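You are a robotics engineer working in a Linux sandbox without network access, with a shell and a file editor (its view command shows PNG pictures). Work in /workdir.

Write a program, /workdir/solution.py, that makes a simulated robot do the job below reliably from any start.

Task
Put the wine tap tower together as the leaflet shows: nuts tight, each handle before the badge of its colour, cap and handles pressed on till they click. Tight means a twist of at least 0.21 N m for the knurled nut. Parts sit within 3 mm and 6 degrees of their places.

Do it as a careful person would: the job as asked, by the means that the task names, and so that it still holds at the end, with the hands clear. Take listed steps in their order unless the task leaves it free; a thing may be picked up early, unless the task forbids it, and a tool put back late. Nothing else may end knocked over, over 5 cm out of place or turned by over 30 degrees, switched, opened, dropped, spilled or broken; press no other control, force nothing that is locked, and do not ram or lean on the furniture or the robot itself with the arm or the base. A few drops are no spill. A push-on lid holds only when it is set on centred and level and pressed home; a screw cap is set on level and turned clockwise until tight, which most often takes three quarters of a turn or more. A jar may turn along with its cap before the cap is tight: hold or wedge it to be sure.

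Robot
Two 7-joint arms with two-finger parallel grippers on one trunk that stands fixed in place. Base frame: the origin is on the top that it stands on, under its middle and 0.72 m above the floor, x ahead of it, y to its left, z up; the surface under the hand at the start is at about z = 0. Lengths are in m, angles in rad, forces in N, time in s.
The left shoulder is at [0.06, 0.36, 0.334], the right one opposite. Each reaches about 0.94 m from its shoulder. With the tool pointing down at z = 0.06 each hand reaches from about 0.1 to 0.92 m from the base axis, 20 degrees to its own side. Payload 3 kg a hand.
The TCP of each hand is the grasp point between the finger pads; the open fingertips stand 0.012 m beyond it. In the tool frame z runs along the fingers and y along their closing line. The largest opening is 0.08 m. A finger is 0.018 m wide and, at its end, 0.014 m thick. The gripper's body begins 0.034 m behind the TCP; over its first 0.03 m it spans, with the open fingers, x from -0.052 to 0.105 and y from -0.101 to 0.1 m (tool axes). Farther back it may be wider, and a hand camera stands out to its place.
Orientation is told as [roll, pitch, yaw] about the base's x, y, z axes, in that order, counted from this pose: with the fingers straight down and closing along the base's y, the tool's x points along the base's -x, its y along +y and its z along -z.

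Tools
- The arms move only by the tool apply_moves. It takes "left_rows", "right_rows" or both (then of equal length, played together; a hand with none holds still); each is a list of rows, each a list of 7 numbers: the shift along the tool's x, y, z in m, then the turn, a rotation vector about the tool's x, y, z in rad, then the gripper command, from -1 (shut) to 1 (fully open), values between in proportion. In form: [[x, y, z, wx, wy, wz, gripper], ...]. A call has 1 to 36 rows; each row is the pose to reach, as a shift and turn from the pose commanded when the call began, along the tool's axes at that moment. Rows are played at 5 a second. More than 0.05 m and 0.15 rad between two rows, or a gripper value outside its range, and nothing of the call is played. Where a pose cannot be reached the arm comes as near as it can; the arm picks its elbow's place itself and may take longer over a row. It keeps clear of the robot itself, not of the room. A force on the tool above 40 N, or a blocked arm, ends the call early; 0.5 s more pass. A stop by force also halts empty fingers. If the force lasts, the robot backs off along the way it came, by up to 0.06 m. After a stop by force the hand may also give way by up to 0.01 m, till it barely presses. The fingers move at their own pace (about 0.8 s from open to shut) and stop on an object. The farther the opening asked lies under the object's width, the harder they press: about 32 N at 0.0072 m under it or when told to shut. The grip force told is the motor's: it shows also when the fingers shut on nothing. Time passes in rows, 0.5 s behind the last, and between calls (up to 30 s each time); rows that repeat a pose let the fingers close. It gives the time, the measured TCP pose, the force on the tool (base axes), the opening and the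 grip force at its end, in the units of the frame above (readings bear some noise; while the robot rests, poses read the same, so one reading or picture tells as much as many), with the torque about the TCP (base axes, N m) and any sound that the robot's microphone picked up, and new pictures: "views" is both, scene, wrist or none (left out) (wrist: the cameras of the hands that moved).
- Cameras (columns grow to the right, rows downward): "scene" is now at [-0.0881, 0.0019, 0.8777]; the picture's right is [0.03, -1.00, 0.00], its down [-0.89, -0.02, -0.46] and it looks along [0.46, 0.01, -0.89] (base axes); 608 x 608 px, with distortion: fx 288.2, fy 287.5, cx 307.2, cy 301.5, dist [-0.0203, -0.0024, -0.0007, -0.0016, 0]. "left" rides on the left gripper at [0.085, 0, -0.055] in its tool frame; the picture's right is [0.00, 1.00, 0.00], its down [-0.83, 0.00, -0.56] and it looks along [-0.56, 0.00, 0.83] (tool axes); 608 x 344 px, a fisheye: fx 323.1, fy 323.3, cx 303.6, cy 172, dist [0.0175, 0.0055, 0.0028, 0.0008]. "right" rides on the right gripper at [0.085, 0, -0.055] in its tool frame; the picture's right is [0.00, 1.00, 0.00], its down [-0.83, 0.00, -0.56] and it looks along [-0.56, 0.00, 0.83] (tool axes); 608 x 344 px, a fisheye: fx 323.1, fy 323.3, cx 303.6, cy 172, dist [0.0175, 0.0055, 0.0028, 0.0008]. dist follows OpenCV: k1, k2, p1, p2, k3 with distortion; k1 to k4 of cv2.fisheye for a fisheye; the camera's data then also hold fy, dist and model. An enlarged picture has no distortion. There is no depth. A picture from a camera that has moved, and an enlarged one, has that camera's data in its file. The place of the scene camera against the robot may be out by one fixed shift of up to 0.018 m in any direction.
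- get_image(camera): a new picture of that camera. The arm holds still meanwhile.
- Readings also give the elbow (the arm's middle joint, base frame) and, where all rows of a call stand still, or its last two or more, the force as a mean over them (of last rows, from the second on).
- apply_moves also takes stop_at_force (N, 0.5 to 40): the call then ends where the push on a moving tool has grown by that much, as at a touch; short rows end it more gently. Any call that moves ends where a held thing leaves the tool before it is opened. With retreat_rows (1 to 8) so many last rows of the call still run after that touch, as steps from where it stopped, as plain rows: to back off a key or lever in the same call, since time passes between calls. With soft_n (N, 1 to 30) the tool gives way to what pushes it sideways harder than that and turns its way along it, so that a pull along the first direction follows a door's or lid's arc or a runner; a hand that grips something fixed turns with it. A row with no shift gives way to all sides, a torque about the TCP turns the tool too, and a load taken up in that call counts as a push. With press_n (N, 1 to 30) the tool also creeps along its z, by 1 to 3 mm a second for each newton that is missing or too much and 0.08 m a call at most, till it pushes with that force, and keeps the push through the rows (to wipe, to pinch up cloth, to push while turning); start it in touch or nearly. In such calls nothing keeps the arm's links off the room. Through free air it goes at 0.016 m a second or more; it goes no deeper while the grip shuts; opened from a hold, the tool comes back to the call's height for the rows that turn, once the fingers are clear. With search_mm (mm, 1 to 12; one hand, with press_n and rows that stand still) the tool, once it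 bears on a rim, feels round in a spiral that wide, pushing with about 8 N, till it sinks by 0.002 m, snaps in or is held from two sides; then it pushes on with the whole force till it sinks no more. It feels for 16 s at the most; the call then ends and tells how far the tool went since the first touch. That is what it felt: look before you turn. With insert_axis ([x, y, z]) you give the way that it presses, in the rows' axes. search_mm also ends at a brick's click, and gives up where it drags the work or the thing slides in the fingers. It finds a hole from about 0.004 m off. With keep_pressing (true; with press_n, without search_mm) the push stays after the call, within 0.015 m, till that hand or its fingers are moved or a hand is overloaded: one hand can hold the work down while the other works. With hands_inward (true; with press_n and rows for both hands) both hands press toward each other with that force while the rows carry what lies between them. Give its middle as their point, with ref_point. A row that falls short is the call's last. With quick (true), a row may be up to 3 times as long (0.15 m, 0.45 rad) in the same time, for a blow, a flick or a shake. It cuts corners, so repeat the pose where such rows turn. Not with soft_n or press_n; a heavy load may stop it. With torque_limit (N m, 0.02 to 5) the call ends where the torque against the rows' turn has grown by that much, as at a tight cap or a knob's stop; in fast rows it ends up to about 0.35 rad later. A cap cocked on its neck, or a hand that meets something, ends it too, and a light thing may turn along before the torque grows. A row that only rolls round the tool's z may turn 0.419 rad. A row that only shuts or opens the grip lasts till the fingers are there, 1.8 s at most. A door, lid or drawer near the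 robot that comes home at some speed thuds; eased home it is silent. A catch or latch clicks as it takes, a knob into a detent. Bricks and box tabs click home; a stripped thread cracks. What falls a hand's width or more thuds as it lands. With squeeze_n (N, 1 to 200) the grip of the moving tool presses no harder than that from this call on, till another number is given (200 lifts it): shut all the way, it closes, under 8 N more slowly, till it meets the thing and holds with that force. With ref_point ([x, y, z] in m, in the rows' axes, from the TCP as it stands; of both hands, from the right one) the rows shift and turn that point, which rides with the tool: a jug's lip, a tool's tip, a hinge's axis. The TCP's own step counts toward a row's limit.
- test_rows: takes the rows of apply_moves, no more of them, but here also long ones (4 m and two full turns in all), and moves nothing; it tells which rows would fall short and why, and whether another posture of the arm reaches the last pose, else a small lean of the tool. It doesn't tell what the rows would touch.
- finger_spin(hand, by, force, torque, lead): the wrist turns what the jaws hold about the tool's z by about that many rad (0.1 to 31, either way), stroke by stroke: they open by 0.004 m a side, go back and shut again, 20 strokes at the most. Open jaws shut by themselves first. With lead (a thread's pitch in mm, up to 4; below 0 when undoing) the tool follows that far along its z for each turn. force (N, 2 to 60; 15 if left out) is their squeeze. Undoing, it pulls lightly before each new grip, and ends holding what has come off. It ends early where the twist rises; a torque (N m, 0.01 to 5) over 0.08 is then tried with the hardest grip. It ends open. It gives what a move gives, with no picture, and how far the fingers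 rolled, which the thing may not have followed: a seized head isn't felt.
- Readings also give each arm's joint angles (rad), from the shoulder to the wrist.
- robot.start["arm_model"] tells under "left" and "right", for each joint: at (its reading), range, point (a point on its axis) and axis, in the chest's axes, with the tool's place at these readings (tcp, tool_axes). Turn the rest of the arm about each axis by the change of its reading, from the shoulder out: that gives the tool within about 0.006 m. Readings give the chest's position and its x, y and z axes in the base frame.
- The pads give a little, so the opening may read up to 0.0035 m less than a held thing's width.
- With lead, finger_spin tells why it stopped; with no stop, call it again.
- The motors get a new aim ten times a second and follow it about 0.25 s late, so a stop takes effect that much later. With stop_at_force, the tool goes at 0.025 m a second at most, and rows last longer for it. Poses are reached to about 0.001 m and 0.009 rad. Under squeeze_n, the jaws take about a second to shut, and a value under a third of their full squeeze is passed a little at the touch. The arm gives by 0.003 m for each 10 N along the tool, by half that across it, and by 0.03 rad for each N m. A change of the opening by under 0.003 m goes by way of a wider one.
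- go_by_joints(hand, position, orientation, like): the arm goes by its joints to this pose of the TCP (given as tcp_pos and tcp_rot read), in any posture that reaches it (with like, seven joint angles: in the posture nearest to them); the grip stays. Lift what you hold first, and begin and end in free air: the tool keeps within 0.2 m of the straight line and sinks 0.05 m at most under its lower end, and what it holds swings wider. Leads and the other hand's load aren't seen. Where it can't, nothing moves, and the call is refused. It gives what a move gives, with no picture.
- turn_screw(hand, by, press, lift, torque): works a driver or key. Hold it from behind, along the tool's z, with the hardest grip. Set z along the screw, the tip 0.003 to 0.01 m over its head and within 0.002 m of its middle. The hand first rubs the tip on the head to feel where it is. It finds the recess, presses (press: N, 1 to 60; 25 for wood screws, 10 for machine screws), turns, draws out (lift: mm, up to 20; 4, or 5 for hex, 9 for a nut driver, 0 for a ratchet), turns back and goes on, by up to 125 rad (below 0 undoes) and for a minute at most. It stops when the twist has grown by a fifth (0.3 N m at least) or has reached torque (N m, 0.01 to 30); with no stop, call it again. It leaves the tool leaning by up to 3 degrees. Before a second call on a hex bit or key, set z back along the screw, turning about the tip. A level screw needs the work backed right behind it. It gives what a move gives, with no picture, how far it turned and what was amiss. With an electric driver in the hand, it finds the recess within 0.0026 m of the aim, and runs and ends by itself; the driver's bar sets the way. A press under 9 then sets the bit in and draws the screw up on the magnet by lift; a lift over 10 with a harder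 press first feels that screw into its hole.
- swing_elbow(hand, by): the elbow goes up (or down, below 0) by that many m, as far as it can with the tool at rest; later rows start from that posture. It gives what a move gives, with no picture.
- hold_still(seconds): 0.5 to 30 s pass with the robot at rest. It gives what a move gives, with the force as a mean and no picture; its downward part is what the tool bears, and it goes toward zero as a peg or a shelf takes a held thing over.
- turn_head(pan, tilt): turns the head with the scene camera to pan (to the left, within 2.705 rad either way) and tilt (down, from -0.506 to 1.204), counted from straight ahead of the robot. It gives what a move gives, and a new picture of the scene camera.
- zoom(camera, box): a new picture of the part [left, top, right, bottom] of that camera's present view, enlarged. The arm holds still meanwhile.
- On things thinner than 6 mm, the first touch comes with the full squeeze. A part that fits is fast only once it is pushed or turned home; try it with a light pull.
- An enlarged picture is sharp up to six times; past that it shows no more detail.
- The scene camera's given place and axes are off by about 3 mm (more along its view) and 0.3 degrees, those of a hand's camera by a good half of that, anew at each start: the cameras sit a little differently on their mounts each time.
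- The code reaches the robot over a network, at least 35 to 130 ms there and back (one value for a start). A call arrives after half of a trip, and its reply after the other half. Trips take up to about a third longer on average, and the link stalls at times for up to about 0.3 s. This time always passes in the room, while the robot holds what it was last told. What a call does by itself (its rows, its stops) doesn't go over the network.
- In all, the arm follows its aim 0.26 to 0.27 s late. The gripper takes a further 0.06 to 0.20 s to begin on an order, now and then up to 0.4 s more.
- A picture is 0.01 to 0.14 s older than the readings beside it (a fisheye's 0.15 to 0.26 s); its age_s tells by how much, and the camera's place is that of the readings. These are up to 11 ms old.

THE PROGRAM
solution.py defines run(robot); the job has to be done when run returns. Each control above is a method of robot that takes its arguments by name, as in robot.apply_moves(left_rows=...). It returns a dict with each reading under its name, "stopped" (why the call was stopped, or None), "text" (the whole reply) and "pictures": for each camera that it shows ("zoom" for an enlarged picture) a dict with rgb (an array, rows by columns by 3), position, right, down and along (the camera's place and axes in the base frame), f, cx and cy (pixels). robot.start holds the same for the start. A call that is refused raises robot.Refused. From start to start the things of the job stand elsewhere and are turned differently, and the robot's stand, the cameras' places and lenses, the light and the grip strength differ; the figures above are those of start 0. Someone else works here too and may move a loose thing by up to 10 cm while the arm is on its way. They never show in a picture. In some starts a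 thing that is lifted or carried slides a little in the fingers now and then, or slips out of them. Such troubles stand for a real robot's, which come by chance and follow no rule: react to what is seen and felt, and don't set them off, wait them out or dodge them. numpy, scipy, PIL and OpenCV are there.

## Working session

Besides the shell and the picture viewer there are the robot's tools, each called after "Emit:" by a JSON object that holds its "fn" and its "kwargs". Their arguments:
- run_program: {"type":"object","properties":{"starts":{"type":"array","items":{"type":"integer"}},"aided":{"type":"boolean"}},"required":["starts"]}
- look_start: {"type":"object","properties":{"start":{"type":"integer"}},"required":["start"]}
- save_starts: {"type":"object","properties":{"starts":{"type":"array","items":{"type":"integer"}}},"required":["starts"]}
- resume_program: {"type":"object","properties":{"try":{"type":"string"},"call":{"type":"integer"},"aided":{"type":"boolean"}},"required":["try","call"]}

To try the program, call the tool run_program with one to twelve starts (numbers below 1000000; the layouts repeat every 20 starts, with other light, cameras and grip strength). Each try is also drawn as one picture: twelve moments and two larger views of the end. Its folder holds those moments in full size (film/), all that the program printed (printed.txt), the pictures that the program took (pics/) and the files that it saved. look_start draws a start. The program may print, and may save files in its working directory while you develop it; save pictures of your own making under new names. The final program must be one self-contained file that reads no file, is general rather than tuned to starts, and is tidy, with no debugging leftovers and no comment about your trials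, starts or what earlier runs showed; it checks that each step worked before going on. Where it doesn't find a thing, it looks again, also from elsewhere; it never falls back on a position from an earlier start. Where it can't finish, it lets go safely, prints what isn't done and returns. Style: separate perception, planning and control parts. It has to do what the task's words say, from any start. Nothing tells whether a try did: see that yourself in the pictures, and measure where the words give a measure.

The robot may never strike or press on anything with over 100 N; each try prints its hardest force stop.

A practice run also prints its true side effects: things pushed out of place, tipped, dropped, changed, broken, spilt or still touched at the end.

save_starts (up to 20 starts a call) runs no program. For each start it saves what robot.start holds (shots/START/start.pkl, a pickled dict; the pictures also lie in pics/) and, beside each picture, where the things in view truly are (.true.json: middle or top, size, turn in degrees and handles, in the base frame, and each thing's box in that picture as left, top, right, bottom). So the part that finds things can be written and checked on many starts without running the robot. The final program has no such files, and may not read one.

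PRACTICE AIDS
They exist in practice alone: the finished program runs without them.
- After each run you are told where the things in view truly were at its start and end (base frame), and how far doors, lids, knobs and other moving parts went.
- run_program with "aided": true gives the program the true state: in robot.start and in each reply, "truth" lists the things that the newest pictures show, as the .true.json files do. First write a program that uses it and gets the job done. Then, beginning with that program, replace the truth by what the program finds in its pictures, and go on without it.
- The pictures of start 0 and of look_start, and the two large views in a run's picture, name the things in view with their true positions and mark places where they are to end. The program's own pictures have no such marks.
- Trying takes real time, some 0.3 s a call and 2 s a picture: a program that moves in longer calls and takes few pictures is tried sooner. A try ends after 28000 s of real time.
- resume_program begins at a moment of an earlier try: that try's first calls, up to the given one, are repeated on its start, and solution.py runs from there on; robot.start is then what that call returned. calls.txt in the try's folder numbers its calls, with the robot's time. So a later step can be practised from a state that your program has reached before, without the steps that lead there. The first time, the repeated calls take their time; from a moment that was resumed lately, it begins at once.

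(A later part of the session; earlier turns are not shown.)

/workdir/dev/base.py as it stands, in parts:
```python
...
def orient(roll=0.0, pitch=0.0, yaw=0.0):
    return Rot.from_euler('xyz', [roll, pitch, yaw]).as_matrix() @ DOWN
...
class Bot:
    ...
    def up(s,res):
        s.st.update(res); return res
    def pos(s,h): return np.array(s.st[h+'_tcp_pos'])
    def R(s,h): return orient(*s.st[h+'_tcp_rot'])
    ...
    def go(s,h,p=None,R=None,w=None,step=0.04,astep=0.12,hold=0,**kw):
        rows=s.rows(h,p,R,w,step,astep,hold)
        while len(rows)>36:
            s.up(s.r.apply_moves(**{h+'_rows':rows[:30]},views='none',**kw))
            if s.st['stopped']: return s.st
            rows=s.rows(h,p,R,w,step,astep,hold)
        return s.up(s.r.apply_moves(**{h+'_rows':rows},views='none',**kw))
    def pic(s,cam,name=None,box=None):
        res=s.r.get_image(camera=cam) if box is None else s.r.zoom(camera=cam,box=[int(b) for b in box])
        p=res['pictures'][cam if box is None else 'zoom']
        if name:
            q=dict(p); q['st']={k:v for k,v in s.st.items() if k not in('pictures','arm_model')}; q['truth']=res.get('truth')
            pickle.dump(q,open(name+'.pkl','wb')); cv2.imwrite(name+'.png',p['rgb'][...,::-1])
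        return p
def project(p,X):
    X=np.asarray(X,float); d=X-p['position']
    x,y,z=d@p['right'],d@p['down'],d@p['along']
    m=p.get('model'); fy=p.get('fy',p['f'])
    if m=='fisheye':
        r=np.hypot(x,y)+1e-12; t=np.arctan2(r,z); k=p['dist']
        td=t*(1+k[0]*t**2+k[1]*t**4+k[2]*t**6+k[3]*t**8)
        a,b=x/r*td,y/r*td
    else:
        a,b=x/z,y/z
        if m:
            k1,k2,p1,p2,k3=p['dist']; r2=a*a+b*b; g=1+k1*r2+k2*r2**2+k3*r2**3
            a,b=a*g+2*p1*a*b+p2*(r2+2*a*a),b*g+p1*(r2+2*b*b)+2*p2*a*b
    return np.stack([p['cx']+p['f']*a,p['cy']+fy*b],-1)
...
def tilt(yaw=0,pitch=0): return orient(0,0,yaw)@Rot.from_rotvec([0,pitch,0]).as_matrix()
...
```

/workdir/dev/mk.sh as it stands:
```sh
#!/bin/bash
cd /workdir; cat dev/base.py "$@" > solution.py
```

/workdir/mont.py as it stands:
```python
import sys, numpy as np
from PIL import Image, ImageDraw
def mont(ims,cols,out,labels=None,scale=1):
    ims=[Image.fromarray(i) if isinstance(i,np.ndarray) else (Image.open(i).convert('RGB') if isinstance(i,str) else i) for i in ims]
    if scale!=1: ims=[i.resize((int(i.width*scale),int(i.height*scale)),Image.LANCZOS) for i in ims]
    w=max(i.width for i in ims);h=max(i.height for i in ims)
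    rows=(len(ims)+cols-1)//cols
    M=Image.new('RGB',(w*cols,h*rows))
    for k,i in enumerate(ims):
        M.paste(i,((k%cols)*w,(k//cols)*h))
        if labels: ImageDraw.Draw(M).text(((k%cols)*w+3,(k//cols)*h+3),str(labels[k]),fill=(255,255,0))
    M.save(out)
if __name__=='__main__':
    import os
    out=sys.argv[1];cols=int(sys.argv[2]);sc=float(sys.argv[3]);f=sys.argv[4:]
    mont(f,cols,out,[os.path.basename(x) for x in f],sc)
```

View /tmp/m.png

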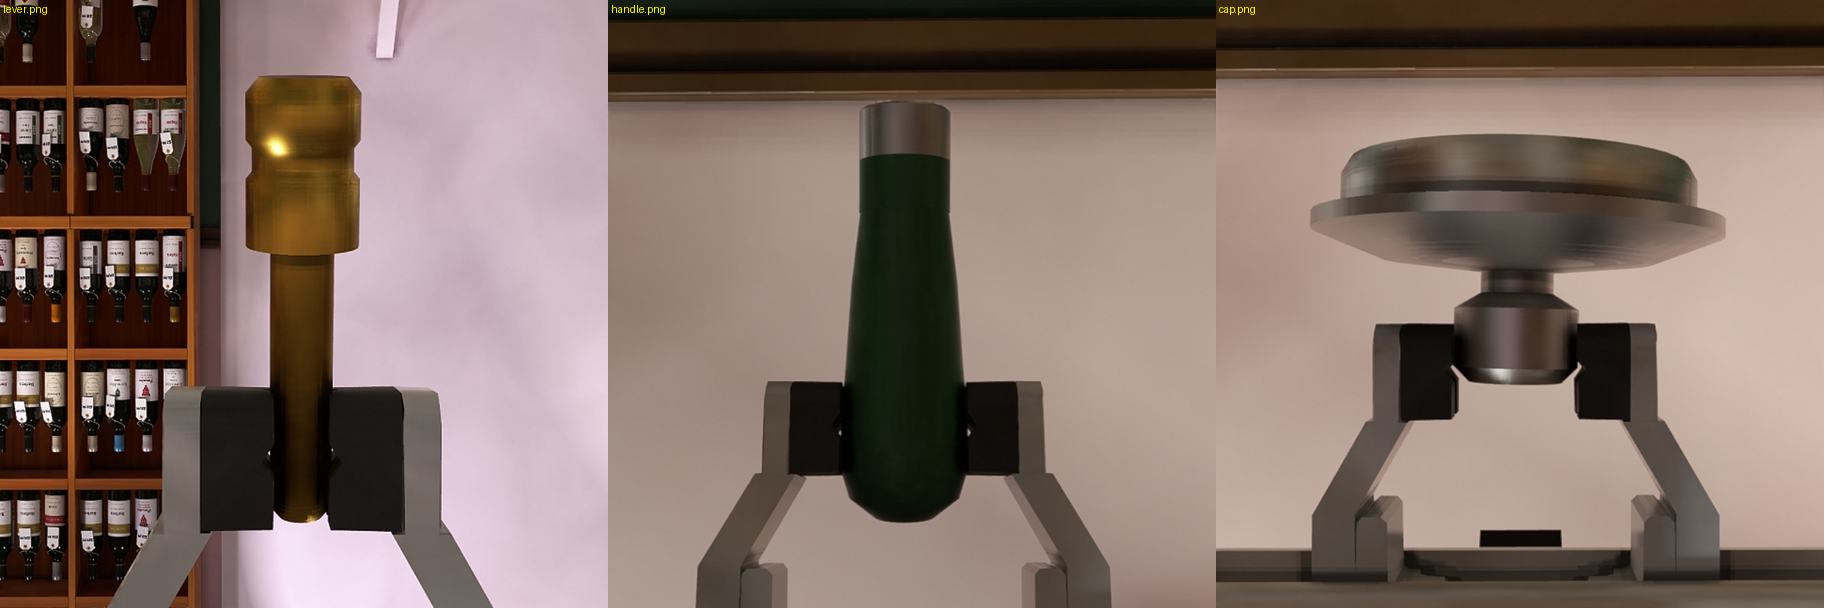

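```bash
cd /workdir; python3 - <<'E'
exec(open('dev/base.py').read())
from mont import mont
ims=[]
for name,h in (('lever','left'),('handle','right'),('cap','right')):
    p=pickle.load(open(f'runs/019_start0/{name}.pkl','rb'));P=np.array(p['st'][h+'_tcp_pos'])
    res=0.000125
    gx=np.arange(-0.042,0.042,res) if name=='cap' else np.arange(-0.02,0.02,res);gz=np.arange(0.02,-0.075,-res)
    Z,X=np.meshgrid(gz,gx,indexing='ij')
    uv=project(p,P+np.stack([X,0*X,Z],-1)).astype(np.float32)
    im=cv2.remap(p['rgb'],uv[...,0],uv[...,1],cv2.INTER_CUBIC)
    im=(255*(im/255)**0.7).astype(np.uint8)
    for z in np.arange(0.02,-0.075,-0.005):
        y=int(round((0.02-z)/res));im[y,::4]=(0,0,255);cv2.putText(im,f'{z*1000:.0f}',(0,y),0,0.4,(255,255,0))
    for x in np.arange(-0.04,0.041,0.005):
        c=int(round((x-gx[0])/res))
        if 0<=c<im.shape[1]: im[::4,c]=(0,0,255)
    ims.append(im); print(name,p['position']-P)
cv2.imwrite('/tmp/m.png',np.hstack(ims)[...,::-1])
E
```

```text
lever [ 0.0033 -0.1721 -0.0249]
handle [ 0.      0.1827 -0.024 ]
cap [-1.000e-04  1.782e-01 -1.240e-02]
```

View /tmp/m.png

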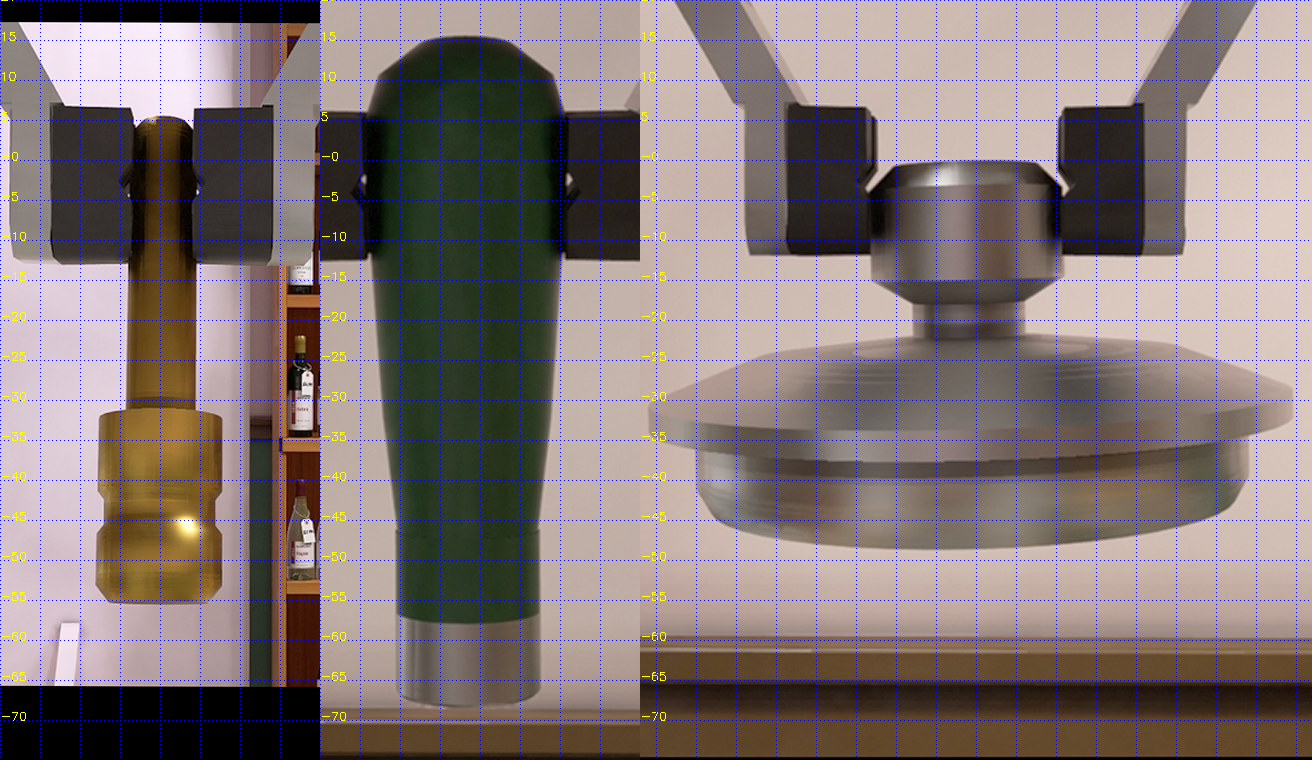

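```bash
cd /workdir; python3 - <<'E'
import pickle,json,numpy as np
for n in ('h2','h4','h5','h1'):
    p=pickle.load(open(f'runs/017_start5/{n}.pkl','rb'));print({k:(np.round(v,4).tolist() if isinstance(v,np.ndarray) else v) for k,v in p.items() if k not in('rgb','st','truth')},p['st']['right_tcp_pos'],p['st']['right_tcp_rot'])
for s in range(20):
    st=pickle.load(open(f'shots/{s}/start.pkl','rb'))
    j=json.load(open(f'shots/{s}/pics/000_scene.true.json'))
    j=j if isinstance(j,list) else j[[k for k in j if isinstance(j[k],list)][0]]
    print(s,np.round(st['pictures']['scene']['position'],3),round(st['pictures']['scene']['f']),st['head pan, tilt'],[(t['centre'],t.get('tilt')) for t in j if 'washer' in t['name'] and (t.get('tilt') or 0.013<t['centre'][2]<0.019)])
print(j[0]); print(st['arm_model']['left'])
E
```

```text
{'position': [0.255, -0.2961, 0.1483], 'right': [0.0017, 1.0, -0.0004], 'down': [0.94, -0.0015, 0.3413], 'along': [0.3413, -0.001, -0.94], 'f': 323.1, 'cx': 303.6, 'cy': 172.0, 'fy': 323.3, 'dist': [0.0175, 0.0055, 0.0028, 0.0008], 'model': 'fisheye', 'age_s': 0.23} [0.3239, -0.2959, 0.0741] [0.0, 0.248, 0.0]
{'position': [0.2646, 0.1819, 0.3864], 'right': [0.0018, 1.0, -0.0009], 'down': [0.94, -0.0015, 0.3412], 'along': [0.3412, -0.0015, -0.94], 'f': 1569.7, 'cx': 302.0, 'cy': 99.8, 'age_s': 0.216} [0.3337, 0.1823, 0.3125] [0.0, 0.248, 0.0]
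{'position': [0.2644, 0.1826, 0.3608], 'right': [0.0023, 0.9999, 0.0111], 'down': [0.9389, -0.0059, 0.3441], 'along': [0.3442, 0.0097, -0.9388], 'f': 708.1, 'cx': 316.8, 'cy': 164.5, 'age_s': 0.207} [0.3339, 0.1837, 0.2871] [0.012, 0.246, 0.002]
{'position': [0.2547, -0.2967, 0.2264], 'right': [0.0015, 1.0, -0.0004], 'down': [0.9403, -0.0012, 0.3405], 'along': [0.3405, -0.0009, -0.9403], 'f': 556.4, 'cx': 300.6, 'cy': 273.6, 'age_s': 0.21} [0.3237, -0.2966, 0.1522] [0.0, 0.249, 0.0]
0 [-0.088  0.002  0.878] 288 [0.026, 1.093] []
1 [-0.091  0.002  0.875] 304 [0.026, 1.131] []
2 [-0.083  0.006  0.882] 293 [0.073, 1.033] []
3 [-0.088  0.001  0.878] 266 [0.017, 1.094] []
4 [-0.089  0.003  0.877] 266 [0.038, 1.101] []
5 [-0.088  0.01   0.878] 271 [0.131, 1.089] [([0.266, 0.329, 0.016], 28)]
6 [-0.096  0.01   0.872] 290 [0.152, 1.178] []
7 [-0.089  0.004  0.877] 270 [0.058, 1.105] []
8 [-0.089  0.004  0.877] 318 [0.065, 1.105] []
9 [-0.091  0.009  0.876] 272 [0.126, 1.119] []
10 [-0.084 -0.     0.881] 266 [-0.003, 1.044] []
11 [-0.098  0.002  0.87 ] 310 [0.024, 1.201] []
12 [-0.09   0.003  0.876] 290 [0.044, 1.11] []
13 [-0.089  0.004  0.877] 284 [0.059, 1.103] [([0.279, 0.393, 0.016], 29)]
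14 [-0.087  0.005  0.878] 324 [0.065, 1.08] []
15 [-0.089  0.004  0.877] 324 [0.063, 1.107] []
16 [-0.089 -0.001  0.877] 262 [-0.014, 1.107] [([0.278, 0.296, 0.016], 31)]
17 [-0.09   0.006  0.876] 309 [0.093, 1.117] []
18 [-0.079  0.006  0.886] 328 [0.075, 0.981] []
19 [-0.083  0.006  0.882] 284 [0.077, 1.028] [([0.277, 0.402, 0.016], 30)]
{'name': 'brass lever', 'centre': [0.344, 0.448, 0.038], 'size': [0.015, 0.015, 0.059], 'yaw': -90.0, 'tilt': 0, 'foot_top_z': [0.008, 0.067], 'box': [184, 309, 193, 318]}
{'at': [-0.04032, -0.18954, -0.01501, 2.0457, -0.00297, 1.28543, -0.05411], 'range': [[-2.86234, 2.86234], [-1.72788, 1.72788], [-2.86234, 2.86234], [0.10472, 3.03687], [-2.86234, 2.86234], [-0.57596, 3.12414], [-3.64774, 2.07694]], 'point': [[0.06, 0.36, 0.0], [0.06, 0.36, 0.0], [0.0005, 0.3576, 0.3104], [0.0814, 0.3621, 0.3259], [0.4725, 0.3835, 0.297], [0.4725, 0.3835, 0.297], [0.5604, 0.3883, 0.19]], 'axis': [[0.0, 0.0, -1.0], [-0.0403, 0.9992, 0.0], [0.1883, 0.0076, -0.9821], [-0.0549, 0.9985, -0.0028], [-0.9582, -0.0519, 0.2815], [-0.0541, 0.9985, 0.0], [0.0, 0.0, 1.0]], 'slides': [False, False, False, False, False, False, False], 'tcp': [0.5604, 0.3883, 0.09], 'tool_axes': [[-1.0, -0.0001, 0.0], [-0.0001, 1.0, 0.0], [0.0, 0.0, -1.0]]}
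```

```bash
cd /workdir; cat > dev/e15.py <<'E'
CAM=np.array([0.085,0,-0.055])
def camview(b,h):
    R=b.R(h)
    return dict(position=b.pos(h)+R@CAM,right=R@[0,1,0],down=R@[-0.829,0,-0.559],along=R@[-0.559,0,0.829],f=323.,cx=304,cy=172,model='fisheye',dist=[0.0175,0.0055,0.0028,0.0008])
def zoomw(b,h,X,half,name):
    u,v=project(camview(b,h),X)
    u=np.clip(u,half,608-half); v=np.clip(v,half,344-half)
    return b.pic(h,name,[u-half,v-half,u+half,v+half])
def run(robot):
    b=Bot(robot)
    tr=robot.start['truth']; pickle.dump(tr,open('truth.pkl','wb'))
    b.go('right',[0.40,-0.48,0.68],orient());b.go('left',[0.40,0.48,0.68],orient())
    p=b.up(robot.turn_head(pan=0,tilt=1.12))['pictures']['scene']
    b.pic('scene','full')
    for name,X,half in (('tower',[0.37,0.05,0.2],90),('ltray',[0.3,0.37,0.02],52),('rtray',[0.33,-0.27,0.03],52)):
        u,v=project(p,X); b.pic('scene',name,[u-half,v-half,u+half,v+half])
    for h,sg in (('left',1),('right',-1)):
        T=np.array([0.334,0.182 if sg>0 else -0.082,0.205])
        b.go(h,T+[0,0,0.2],tilt(0,0.3))
        for k,(yaw,pitch,d) in enumerate(((0,0.45,0.12),(0,0.2,0.05),(0.9,0,0.06),(-1.2,0.2,0.07),(-2.4,0,0.075))):
            b.go(h,T+[0,0,0.13],tilt(yaw*sg,pitch))
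            b.go(h,T+[0,0,d],tilt(yaw*sg,pitch),hold=3); zoomw(b,h,T,45,f'{h}_tap{k}')
        b.go(h,T+[0,0,0.2],tilt(0,0.3))
        if sg<0:
            b.go(h,[0.434,0.05,0.33],tilt(0,0.3),hold=3); zoomw(b,h,[0.434,0.05,0.232],110,'column')
        b.go(h,[0.37,0.36*sg,0.4],tilt(0,0.45))
        b.go(h,[0.36,0.37 if sg>0 else -0.27,0.22],tilt(0,0.45),hold=3); b.pic(h,f'{h}_wide'); zoomw(b,h,[0.3,0.37 if sg>0 else -0.27,0.02],150,f'{h}_tray')
        if sg>0:
            todo=[(t['centre'],0.45,45,'washer') for t in tr if 'washer' in t['name']]+[([0.344,0.396,0.056],0.25,75,'lever')]
        else:
            todo=[([0.324,-0.296,0.075],0.25,110,'handle'),([0.402,-0.25,0.052],0.0,130,'cap')]+[(np.array(t['centre'])+[0,0,0.05],0.5,55,'nut') for t in tr if 'nut' in t['name']][:2]
        for k,(X,pitch,half,name) in enumerate(todo):
            X=np.array(X); yaw=-0.4 if (sg>0 and X[1]<0.32) else 0
            for j,d in enumerate((0.10,0.07) if name=='washer' else (0.1,0.05)):
                b.go(h,X+[0.01,0.015 if yaw else 0,d],tilt(yaw,pitch),hold=3); zoomw(b,h,X-[0,0,{'washer':0,'lever':0.012,'handle':0.025,'cap':0.02,'nut':0.05}[name]],half,f'{name}{k}_{j}')
            b.go(h,b.pos(h)+[0,0,0.03])
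        b.go(h,[0.37,0.36*sg,0.2],tilt(0,0.45));b.go(h,[0.37,0.36*sg,0.4],tilt(0,0.45))
        b.go(h,[0.40,0.48*sg,0.68],orient())
E
sh dev/mk.sh dev/e15.py
```

```text
(no output)
```

Emit:
{"fn": "run_program", "kwargs": {"starts": [2,10,13,25,36,39], "aided": true}}

```text
start 2: the program ran to its end; ended at 131 s after 102 calls; force stops 0; side effects: none; picture: runs/020_start2/film.png
truly, at the start (base frame, m): brass lever middle [0.344, 0.448, 0.038], turned -90.0 degrees; nylon washer middle [0.3, 0.39, 0.012], turned -89.0 degrees; brass lever middle [0.344, 0.396, 0.038], turned -90.0 degrees; nylon washer middle [0.264, 0.396, 0.02], turned -90.0 degrees; brass lever middle [0.344, 0.344, 0.038], turned -90.0 degrees; nylon washer middle [0.304, 0.333, 0.012], turned -52.0 degrees; brass lever middle [0.344, 0.292, 0.038], turned -90.0 degrees; nylon washer middle [0.264, 0.292, 0.02], turned -90.0 degrees; knurled nut middle [0.244, -0.192, 0.019], turned -90.0 degrees; green handle middle [0.324, -0.296, 0.048], turned -90.0 degrees; knurled nut middle [0.24, -0.246, 0.019], turned -92.0 degrees; yellow handle middle [0.324, -0.192, 0.048], turned -90.0 degrees; knurled nut middle [0.244, -0.299, 0.019], turned -85.0 degrees; pink handle middle [0.324, -0.348, 0.048], turned -90.0 degrees; knurled nut middle [0.24, -0.356, 0.019], turned -87.0 degrees; red handle middle [0.324, -0.244, 0.048], turned -90.0 degrees
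truly, at the end (base frame, m): brass lever middle [0.344, 0.448, 0.038], turned -90.0 degrees; nylon washer middle [0.3, 0.39, 0.012], turned -89.0 degrees; brass lever middle [0.344, 0.396, 0.038], turned -90.0 degrees; nylon washer middle [0.264, 0.396, 0.02], turned -90.0 degrees; brass lever middle [0.344, 0.344, 0.038], turned -90.0 degrees; nylon washer middle [0.304, 0.333, 0.012], turned -52.0 degrees; brass lever middle [0.344, 0.292, 0.038], turned -90.0 degrees; nylon washer middle [0.264, 0.292, 0.02], turned -90.0 degrees; knurled nut middle [0.244, -0.192, 0.019], turned -90.0 degrees; green handle middle [0.324, -0.296, 0.048], turned -90.0 degrees; knurled nut middle [0.24, -0.246, 0.019], turned -92.0 degrees; yellow handle middle [0.324, -0.192, 0.048], turned -90.0 degrees; knurled nut middle [0.244, -0.299, 0.019], turned -85.0 degrees; pink handle middle [0.324, -0.348, 0.048], turned -90.0 degrees; knurled nut middle [0.24, -0.356, 0.019], turned -87.0 degrees; red handle middle [0.324, -0.244, 0.048], turned -90.0 degrees

start 10: the program ran to its end; ended at 124 s after 102 calls; force stops 0; side effects: none; picture: runs/020_start10/film.png
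truly, at the start (base frame, m): brass lever middle [0.344, 0.448, 0.038], turned -90.0 degrees; nylon washer middle [0.309, 0.44, 0.012], turned -103.0 degrees; brass lever middle [0.344, 0.396, 0.038], turned -90.0 degrees; nylon washer middle [0.299, 0.391, 0.012], turned -95.0 degrees; brass lever middle [0.344, 0.344, 0.038], turned -90.0 degrees; nylon washer middle [0.308, 0.336, 0.012], turned -109.0 degrees; brass lever middle [0.344, 0.292, 0.038], turned -90.0 degrees; nylon washer middle [0.264, 0.31, 0.012], turned -89.0 degrees; knurled nut middle [0.253, -0.19, 0.019], turned -109.0 degrees; green handle middle [0.324, -0.296, 0.048], turned -90.0 degrees; knurled nut middle [0.245, -0.248, 0.019], turned -88.0 degrees; yellow handle middle [0.324, -0.192, 0.048], turned -90.0 degrees; knurled nut middle [0.236, -0.297, 0.019], turned -86.0 degrees; pink handle middle [0.324, -0.348, 0.048], turned -90.0 degrees; knurled nut middle [0.252, -0.353, 0.019], turned -97.0 degrees; red handle middle [0.324, -0.244, 0.048], turned -90.0 degrees
truly, at the end (base frame, m): brass lever middle [0.344, 0.448, 0.038], turned -90.0 degrees; nylon washer middle [0.309, 0.44, 0.012], turned -103.0 degrees; brass lever middle [0.344, 0.396, 0.038], turned -90.0 degrees; nylon washer middle [0.299, 0.391, 0.012], turned -95.0 degrees; brass lever middle [0.344, 0.344, 0.038], turned -90.0 degrees; nylon washer middle [0.308, 0.336, 0.012], turned -109.0 degrees; brass lever middle [0.344, 0.292, 0.038], turned -90.0 degrees; nylon washer middle [0.264, 0.31, 0.012], turned -89.0 degrees; knurled nut middle [0.253, -0.19, 0.019], turned -109.0 degrees; green handle middle [0.324, -0.296, 0.048], turned -90.0 degrees; knurled nut middle [0.245, -0.248, 0.019], turned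 -88.0 degrees; yellow handle middle [0.324, -0.192, 0.048], turned -90.0 degrees; knurled nut middle [0.236, -0.297, 0.019], turned -86.0 degrees; pink handle middle [0.324, -0.348, 0.048], turned -90.0 degrees; knurled nut middle [0.252, -0.353, 0.019], turned -97.0 degrees; red handle middle [0.324, -0.244, 0.048], turned -90.0 degrees

start 13: the program ran to its end; ended at 126 s after 102 calls; force stops 0; side effects: none; picture: runs/020_start13/film.png
truly, at the start (base frame, m): brass lever middle [0.344, 0.448, 0.038], turned -90.0 degrees; nylon washer middle [0.297, 0.445, 0.012], turned -95.0 degrees; brass lever middle [0.344, 0.396, 0.038], turned -90.0 degrees; nylon washer middle [0.279, 0.393, 0.016], turned -99.0 degrees; brass lever middle [0.344, 0.344, 0.038], turned -90.0 degrees; nylon washer middle [0.264, 0.344, 0.02], turned -90.0 degrees; brass lever middle [0.344, 0.292, 0.038], turned -90.0 degrees; nylon washer middle [0.303, 0.329, 0.012], turned -93.0 degrees; knurled nut middle [0.244, -0.192, 0.019], turned -90.0 degrees; green handle middle [0.324, -0.296, 0.048], turned -90.0 degrees; knurled nut middle [0.244, -0.244, 0.019], turned -90.0 degrees; yellow handle middle [0.324, -0.192, 0.048], turned -90.0 degrees; knurled nut middle [0.267, -0.296, 0.019], turned -96.0 degrees; pink handle middle [0.324, -0.348, 0.048], turned -90.0 degrees; knurled nut middle [0.276, -0.346, 0.019], turned -93.0 degrees; red handle middle [0.324, -0.244, 0.048], turned -90.0 degrees
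truly, at the end (base frame, m): brass lever middle [0.344, 0.448, 0.038], turned -90.0 degrees; nylon washer middle [0.297, 0.445, 0.012], turned -95.0 degrees; brass lever middle [0.344, 0.396, 0.038], turned -90.0 degrees; nylon washer middle [0.279, 0.393, 0.016], turned -99.0 degrees; brass lever middle [0.344, 0.344, 0.038], turned -90.0 degrees; nylon washer middle [0.264, 0.344, 0.02], turned -90.0 degrees; brass lever middle [0.344, 0.292, 0.038], turned -90.0 degrees; nylon washer middle [0.303, 0.329, 0.012], turned -93.0 degrees; knurled nut middle [0.244, -0.192, 0.019], turned -90.0 degrees; green handle middle [0.324, -0.296, 0.048], turned -90.0 degrees; knurled nut middle [0.244, -0.244, 0.019], turned -90.0 degrees; yellow handle middle [0.324, -0.192, 0.048], turned -90.0 degrees; knurled nut middle [0.267, -0.296, 0.019], turned -96.0 degrees; pink handle middle [0.324, -0.348, 0.048], turned -90.0 degrees; knurled nut middle [0.276, -0.346, 0.019], turned -93.0 degrees; red handle middle [0.324, -0.244, 0.048], turned -90.0 degrees

start 25: the program ran to its end; ended at 128 s after 102 calls; force stops 0; side effects: none; picture: runs/020_start25/film.png
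truly, at the start (base frame, m): brass lever middle [0.344, 0.448, 0.038], turned -90.0 degrees; nylon washer middle [0.307, 0.436, 0.012], turned -120.0 degrees; brass lever middle [0.344, 0.396, 0.038], turned -90.0 degrees; nylon washer middle [0.307, 0.337, 0.012], turned -97.0 degrees; brass lever middle [0.344, 0.344, 0.038], turned -90.0 degrees; nylon washer middle [0.266, 0.329, 0.016], turned -87.0 degrees; brass lever middle [0.344, 0.292, 0.038], turned -90.0 degrees; nylon washer middle [0.264, 0.292, 0.02], turned -90.0 degrees; knurled nut middle [0.257, -0.196, 0.019], turned -89.0 degrees; green handle middle [0.324, -0.296, 0.048], turned -90.0 degrees; knurled nut middle [0.244, -0.244, 0.019], turned -90.0 degrees; yellow handle middle [0.324, -0.192, 0.048], turned -90.0 degrees; knurled nut middle [0.249, -0.297, 0.019], turned -94.0 degrees; pink handle middle [0.324, -0.348, 0.048], turned -90.0 degrees; knurled nut middle [0.257, -0.358, 0.019], turned -84.0 degrees; red handle middle [0.324, -0.244, 0.048], turned -90.0 degrees
truly, at the end (base frame, m): brass lever middle [0.344, 0.448, 0.038], turned -90.0 degrees; nylon washer middle [0.307, 0.436, 0.012], turned -120.0 degrees; brass lever middle [0.344, 0.396, 0.038], turned -90.0 degrees; nylon washer middle [0.307, 0.337, 0.012], turned -97.0 degrees; brass lever middle [0.344, 0.344, 0.038], turned -90.0 degrees; nylon washer middle [0.266, 0.329, 0.016], turned -87.0 degrees; brass lever middle [0.344, 0.292, 0.038], turned -90.0 degrees; nylon washer middle [0.264, 0.292, 0.02], turned -90.0 degrees; knurled nut middle [0.257, -0.196, 0.019], turned -89.0 degrees; green handle middle [0.324, -0.296, 0.048], turned -90.0 degrees; knurled nut middle [0.244, -0.244, 0.019], turned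 -90.0 degrees; yellow handle middle [0.324, -0.192, 0.048], turned -90.0 degrees; knurled nut middle [0.249, -0.297, 0.019], turned -94.0 degrees; pink handle middle [0.324, -0.348, 0.048], turned -90.0 degrees; knurled nut middle [0.257, -0.358, 0.019], turned -84.0 degrees; red handle middle [0.324, -0.244, 0.048], turned -90.0 degrees

start 36: the program ran to its end; ended at 128 s after 102 calls; force stops 0; side effects: none; picture: runs/020_start36/film.png
truly, at the start (base frame, m): brass lever middle [0.344, 0.448, 0.038], turned -90.0 degrees; nylon washer middle [0.3, 0.436, 0.012], turned -105.0 degrees; brass lever middle [0.344, 0.396, 0.038], turned -90.0 degrees; nylon washer middle [0.308, 0.383, 0.012], turned -96.0 degrees; brass lever middle [0.344, 0.344, 0.038], turned -90.0 degrees; nylon washer middle [0.264, 0.344, 0.02], turned -90.0 degrees; brass lever middle [0.344, 0.292, 0.038], turned -90.0 degrees; nylon washer middle [0.278, 0.296, 0.016], turned -74.0 degrees; knurled nut middle [0.24, -0.186, 0.019], turned -77.0 degrees; green handle middle [0.324, -0.296, 0.048], turned -90.0 degrees; knurled nut middle [0.241, -0.245, 0.019], turned -94.0 degrees; yellow handle middle [0.324, -0.192, 0.048], turned -90.0 degrees; knurled nut middle [0.244, -0.296, 0.019], turned -90.0 degrees; pink handle middle [0.324, -0.348, 0.048], turned -90.0 degrees; knurled nut middle [0.27, -0.358, 0.019], turned -87.0 degrees; red handle middle [0.324, -0.244, 0.048], turned -90.0 degrees
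truly, at the end (base frame, m): brass lever middle [0.344, 0.448, 0.038], turned -90.0 degrees; nylon washer middle [0.3, 0.436, 0.012], turned -105.0 degrees; brass lever middle [0.344, 0.396, 0.038], turned -90.0 degrees; nylon washer middle [0.308, 0.383, 0.012], turned -96.0 degrees; brass lever middle [0.344, 0.344, 0.038], turned -90.0 degrees; nylon washer middle [0.264, 0.344, 0.02], turned -90.0 degrees; brass lever middle [0.344, 0.292, 0.038], turned -90.0 degrees; nylon washer middle [0.278, 0.296, 0.016], turned -74.0 degrees; knurled nut middle [0.24, -0.186, 0.019], turned -77.0 degrees; green handle middle [0.324, -0.296, 0.048], turned -90.0 degrees; knurled nut middle [0.241, -0.245, 0.019], turned -94.0 degrees; yellow handle middle [0.324, -0.192, 0.048], turned -90.0 degrees; knurled nut middle [0.244, -0.296, 0.019], turned -90.0 degrees; pink handle middle [0.324, -0.348, 0.048], turned -90.0 degrees; knurled nut middle [0.27, -0.358, 0.019], turned -87.0 degrees; red handle middle [0.324, -0.244, 0.048], turned -90.0 degrees

start 39: the program ran to its end; ended at 128 s after 102 calls; force stops 1, the hardest at 40 N; side effects: none; picture: runs/020_start39/film.png
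truly, at the start (base frame, m): brass lever middle [0.344, 0.448, 0.038], turned -90.0 degrees; nylon washer middle [0.294, 0.447, 0.012], turned -95.0 degrees; brass lever middle [0.344, 0.396, 0.038], turned -90.0 degrees; nylon washer middle [0.277, 0.402, 0.016], turned -59.0 degrees; brass lever middle [0.344, 0.344, 0.038], turned -90.0 degrees; nylon washer middle [0.3, 0.298, 0.012], turned -100.0 degrees; brass lever middle [0.344, 0.292, 0.038], turned -90.0 degrees; nylon washer middle [0.264, 0.292, 0.02], turned -90.0 degrees; knurled nut middle [0.275, -0.189, 0.019], turned -104.0 degrees; green handle middle [0.324, -0.296, 0.048], turned -90.0 degrees; knurled nut middle [0.254, -0.24, 0.019], turned -91.0 degrees; yellow handle middle [0.324, -0.192, 0.048], turned -90.0 degrees; knurled nut middle [0.239, -0.299, 0.019], turned -88.0 degrees; pink handle middle [0.324, -0.348, 0.048], turned -90.0 degrees; knurled nut middle [0.244, -0.348, 0.019], turned -90.0 degrees; red handle middle [0.324, -0.244, 0.048], turned -90.0 degrees
truly, at the end (base frame, m): brass lever middle [0.344, 0.448, 0.038], turned -90.0 degrees; nylon washer middle [0.294, 0.447, 0.012], turned -95.0 degrees; brass lever middle [0.344, 0.396, 0.038], turned -90.0 degrees; nylon washer middle [0.277, 0.402, 0.016], turned -59.0 degrees; brass lever middle [0.344, 0.344, 0.038], turned -90.0 degrees; nylon washer middle [0.3, 0.298, 0.012], turned -100.0 degrees; brass lever middle [0.344, 0.292, 0.038], turned -90.0 degrees; nylon washer middle [0.264, 0.292, 0.02], turned -90.0 degrees; knurled nut middle [0.275, -0.189, 0.019], turned -104.0 degrees; green handle middle [0.324, -0.296, 0.048], turned -90.0 degrees; knurled nut middle [0.254, -0.24, 0.019], turned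 -91.0 degrees; yellow handle middle [0.324, -0.192, 0.048], turned -90.0 degrees; knurled nut middle [0.239, -0.299, 0.019], turned -88.0 degrees; pink handle middle [0.324, -0.348, 0.048], turned -90.0 degrees; knurled nut middle [0.244, -0.348, 0.019], turned -90.0 degrees; red handle middle [0.324, -0.244, 0.048], turned -90.0 degrees
```

```bash
cd /workdir/runs; ls -d 02*; python3 ../mont.py /tmp/m.png 6 0.5 02[0-5]*/tower.png 02[0-5]*/ltray.png 02[0-5]*/rtray.png 02[0-5]*/left_tray.png
```

```text
020_start10
020_start13
020_start2
020_start25
020_start36
020_start39
```

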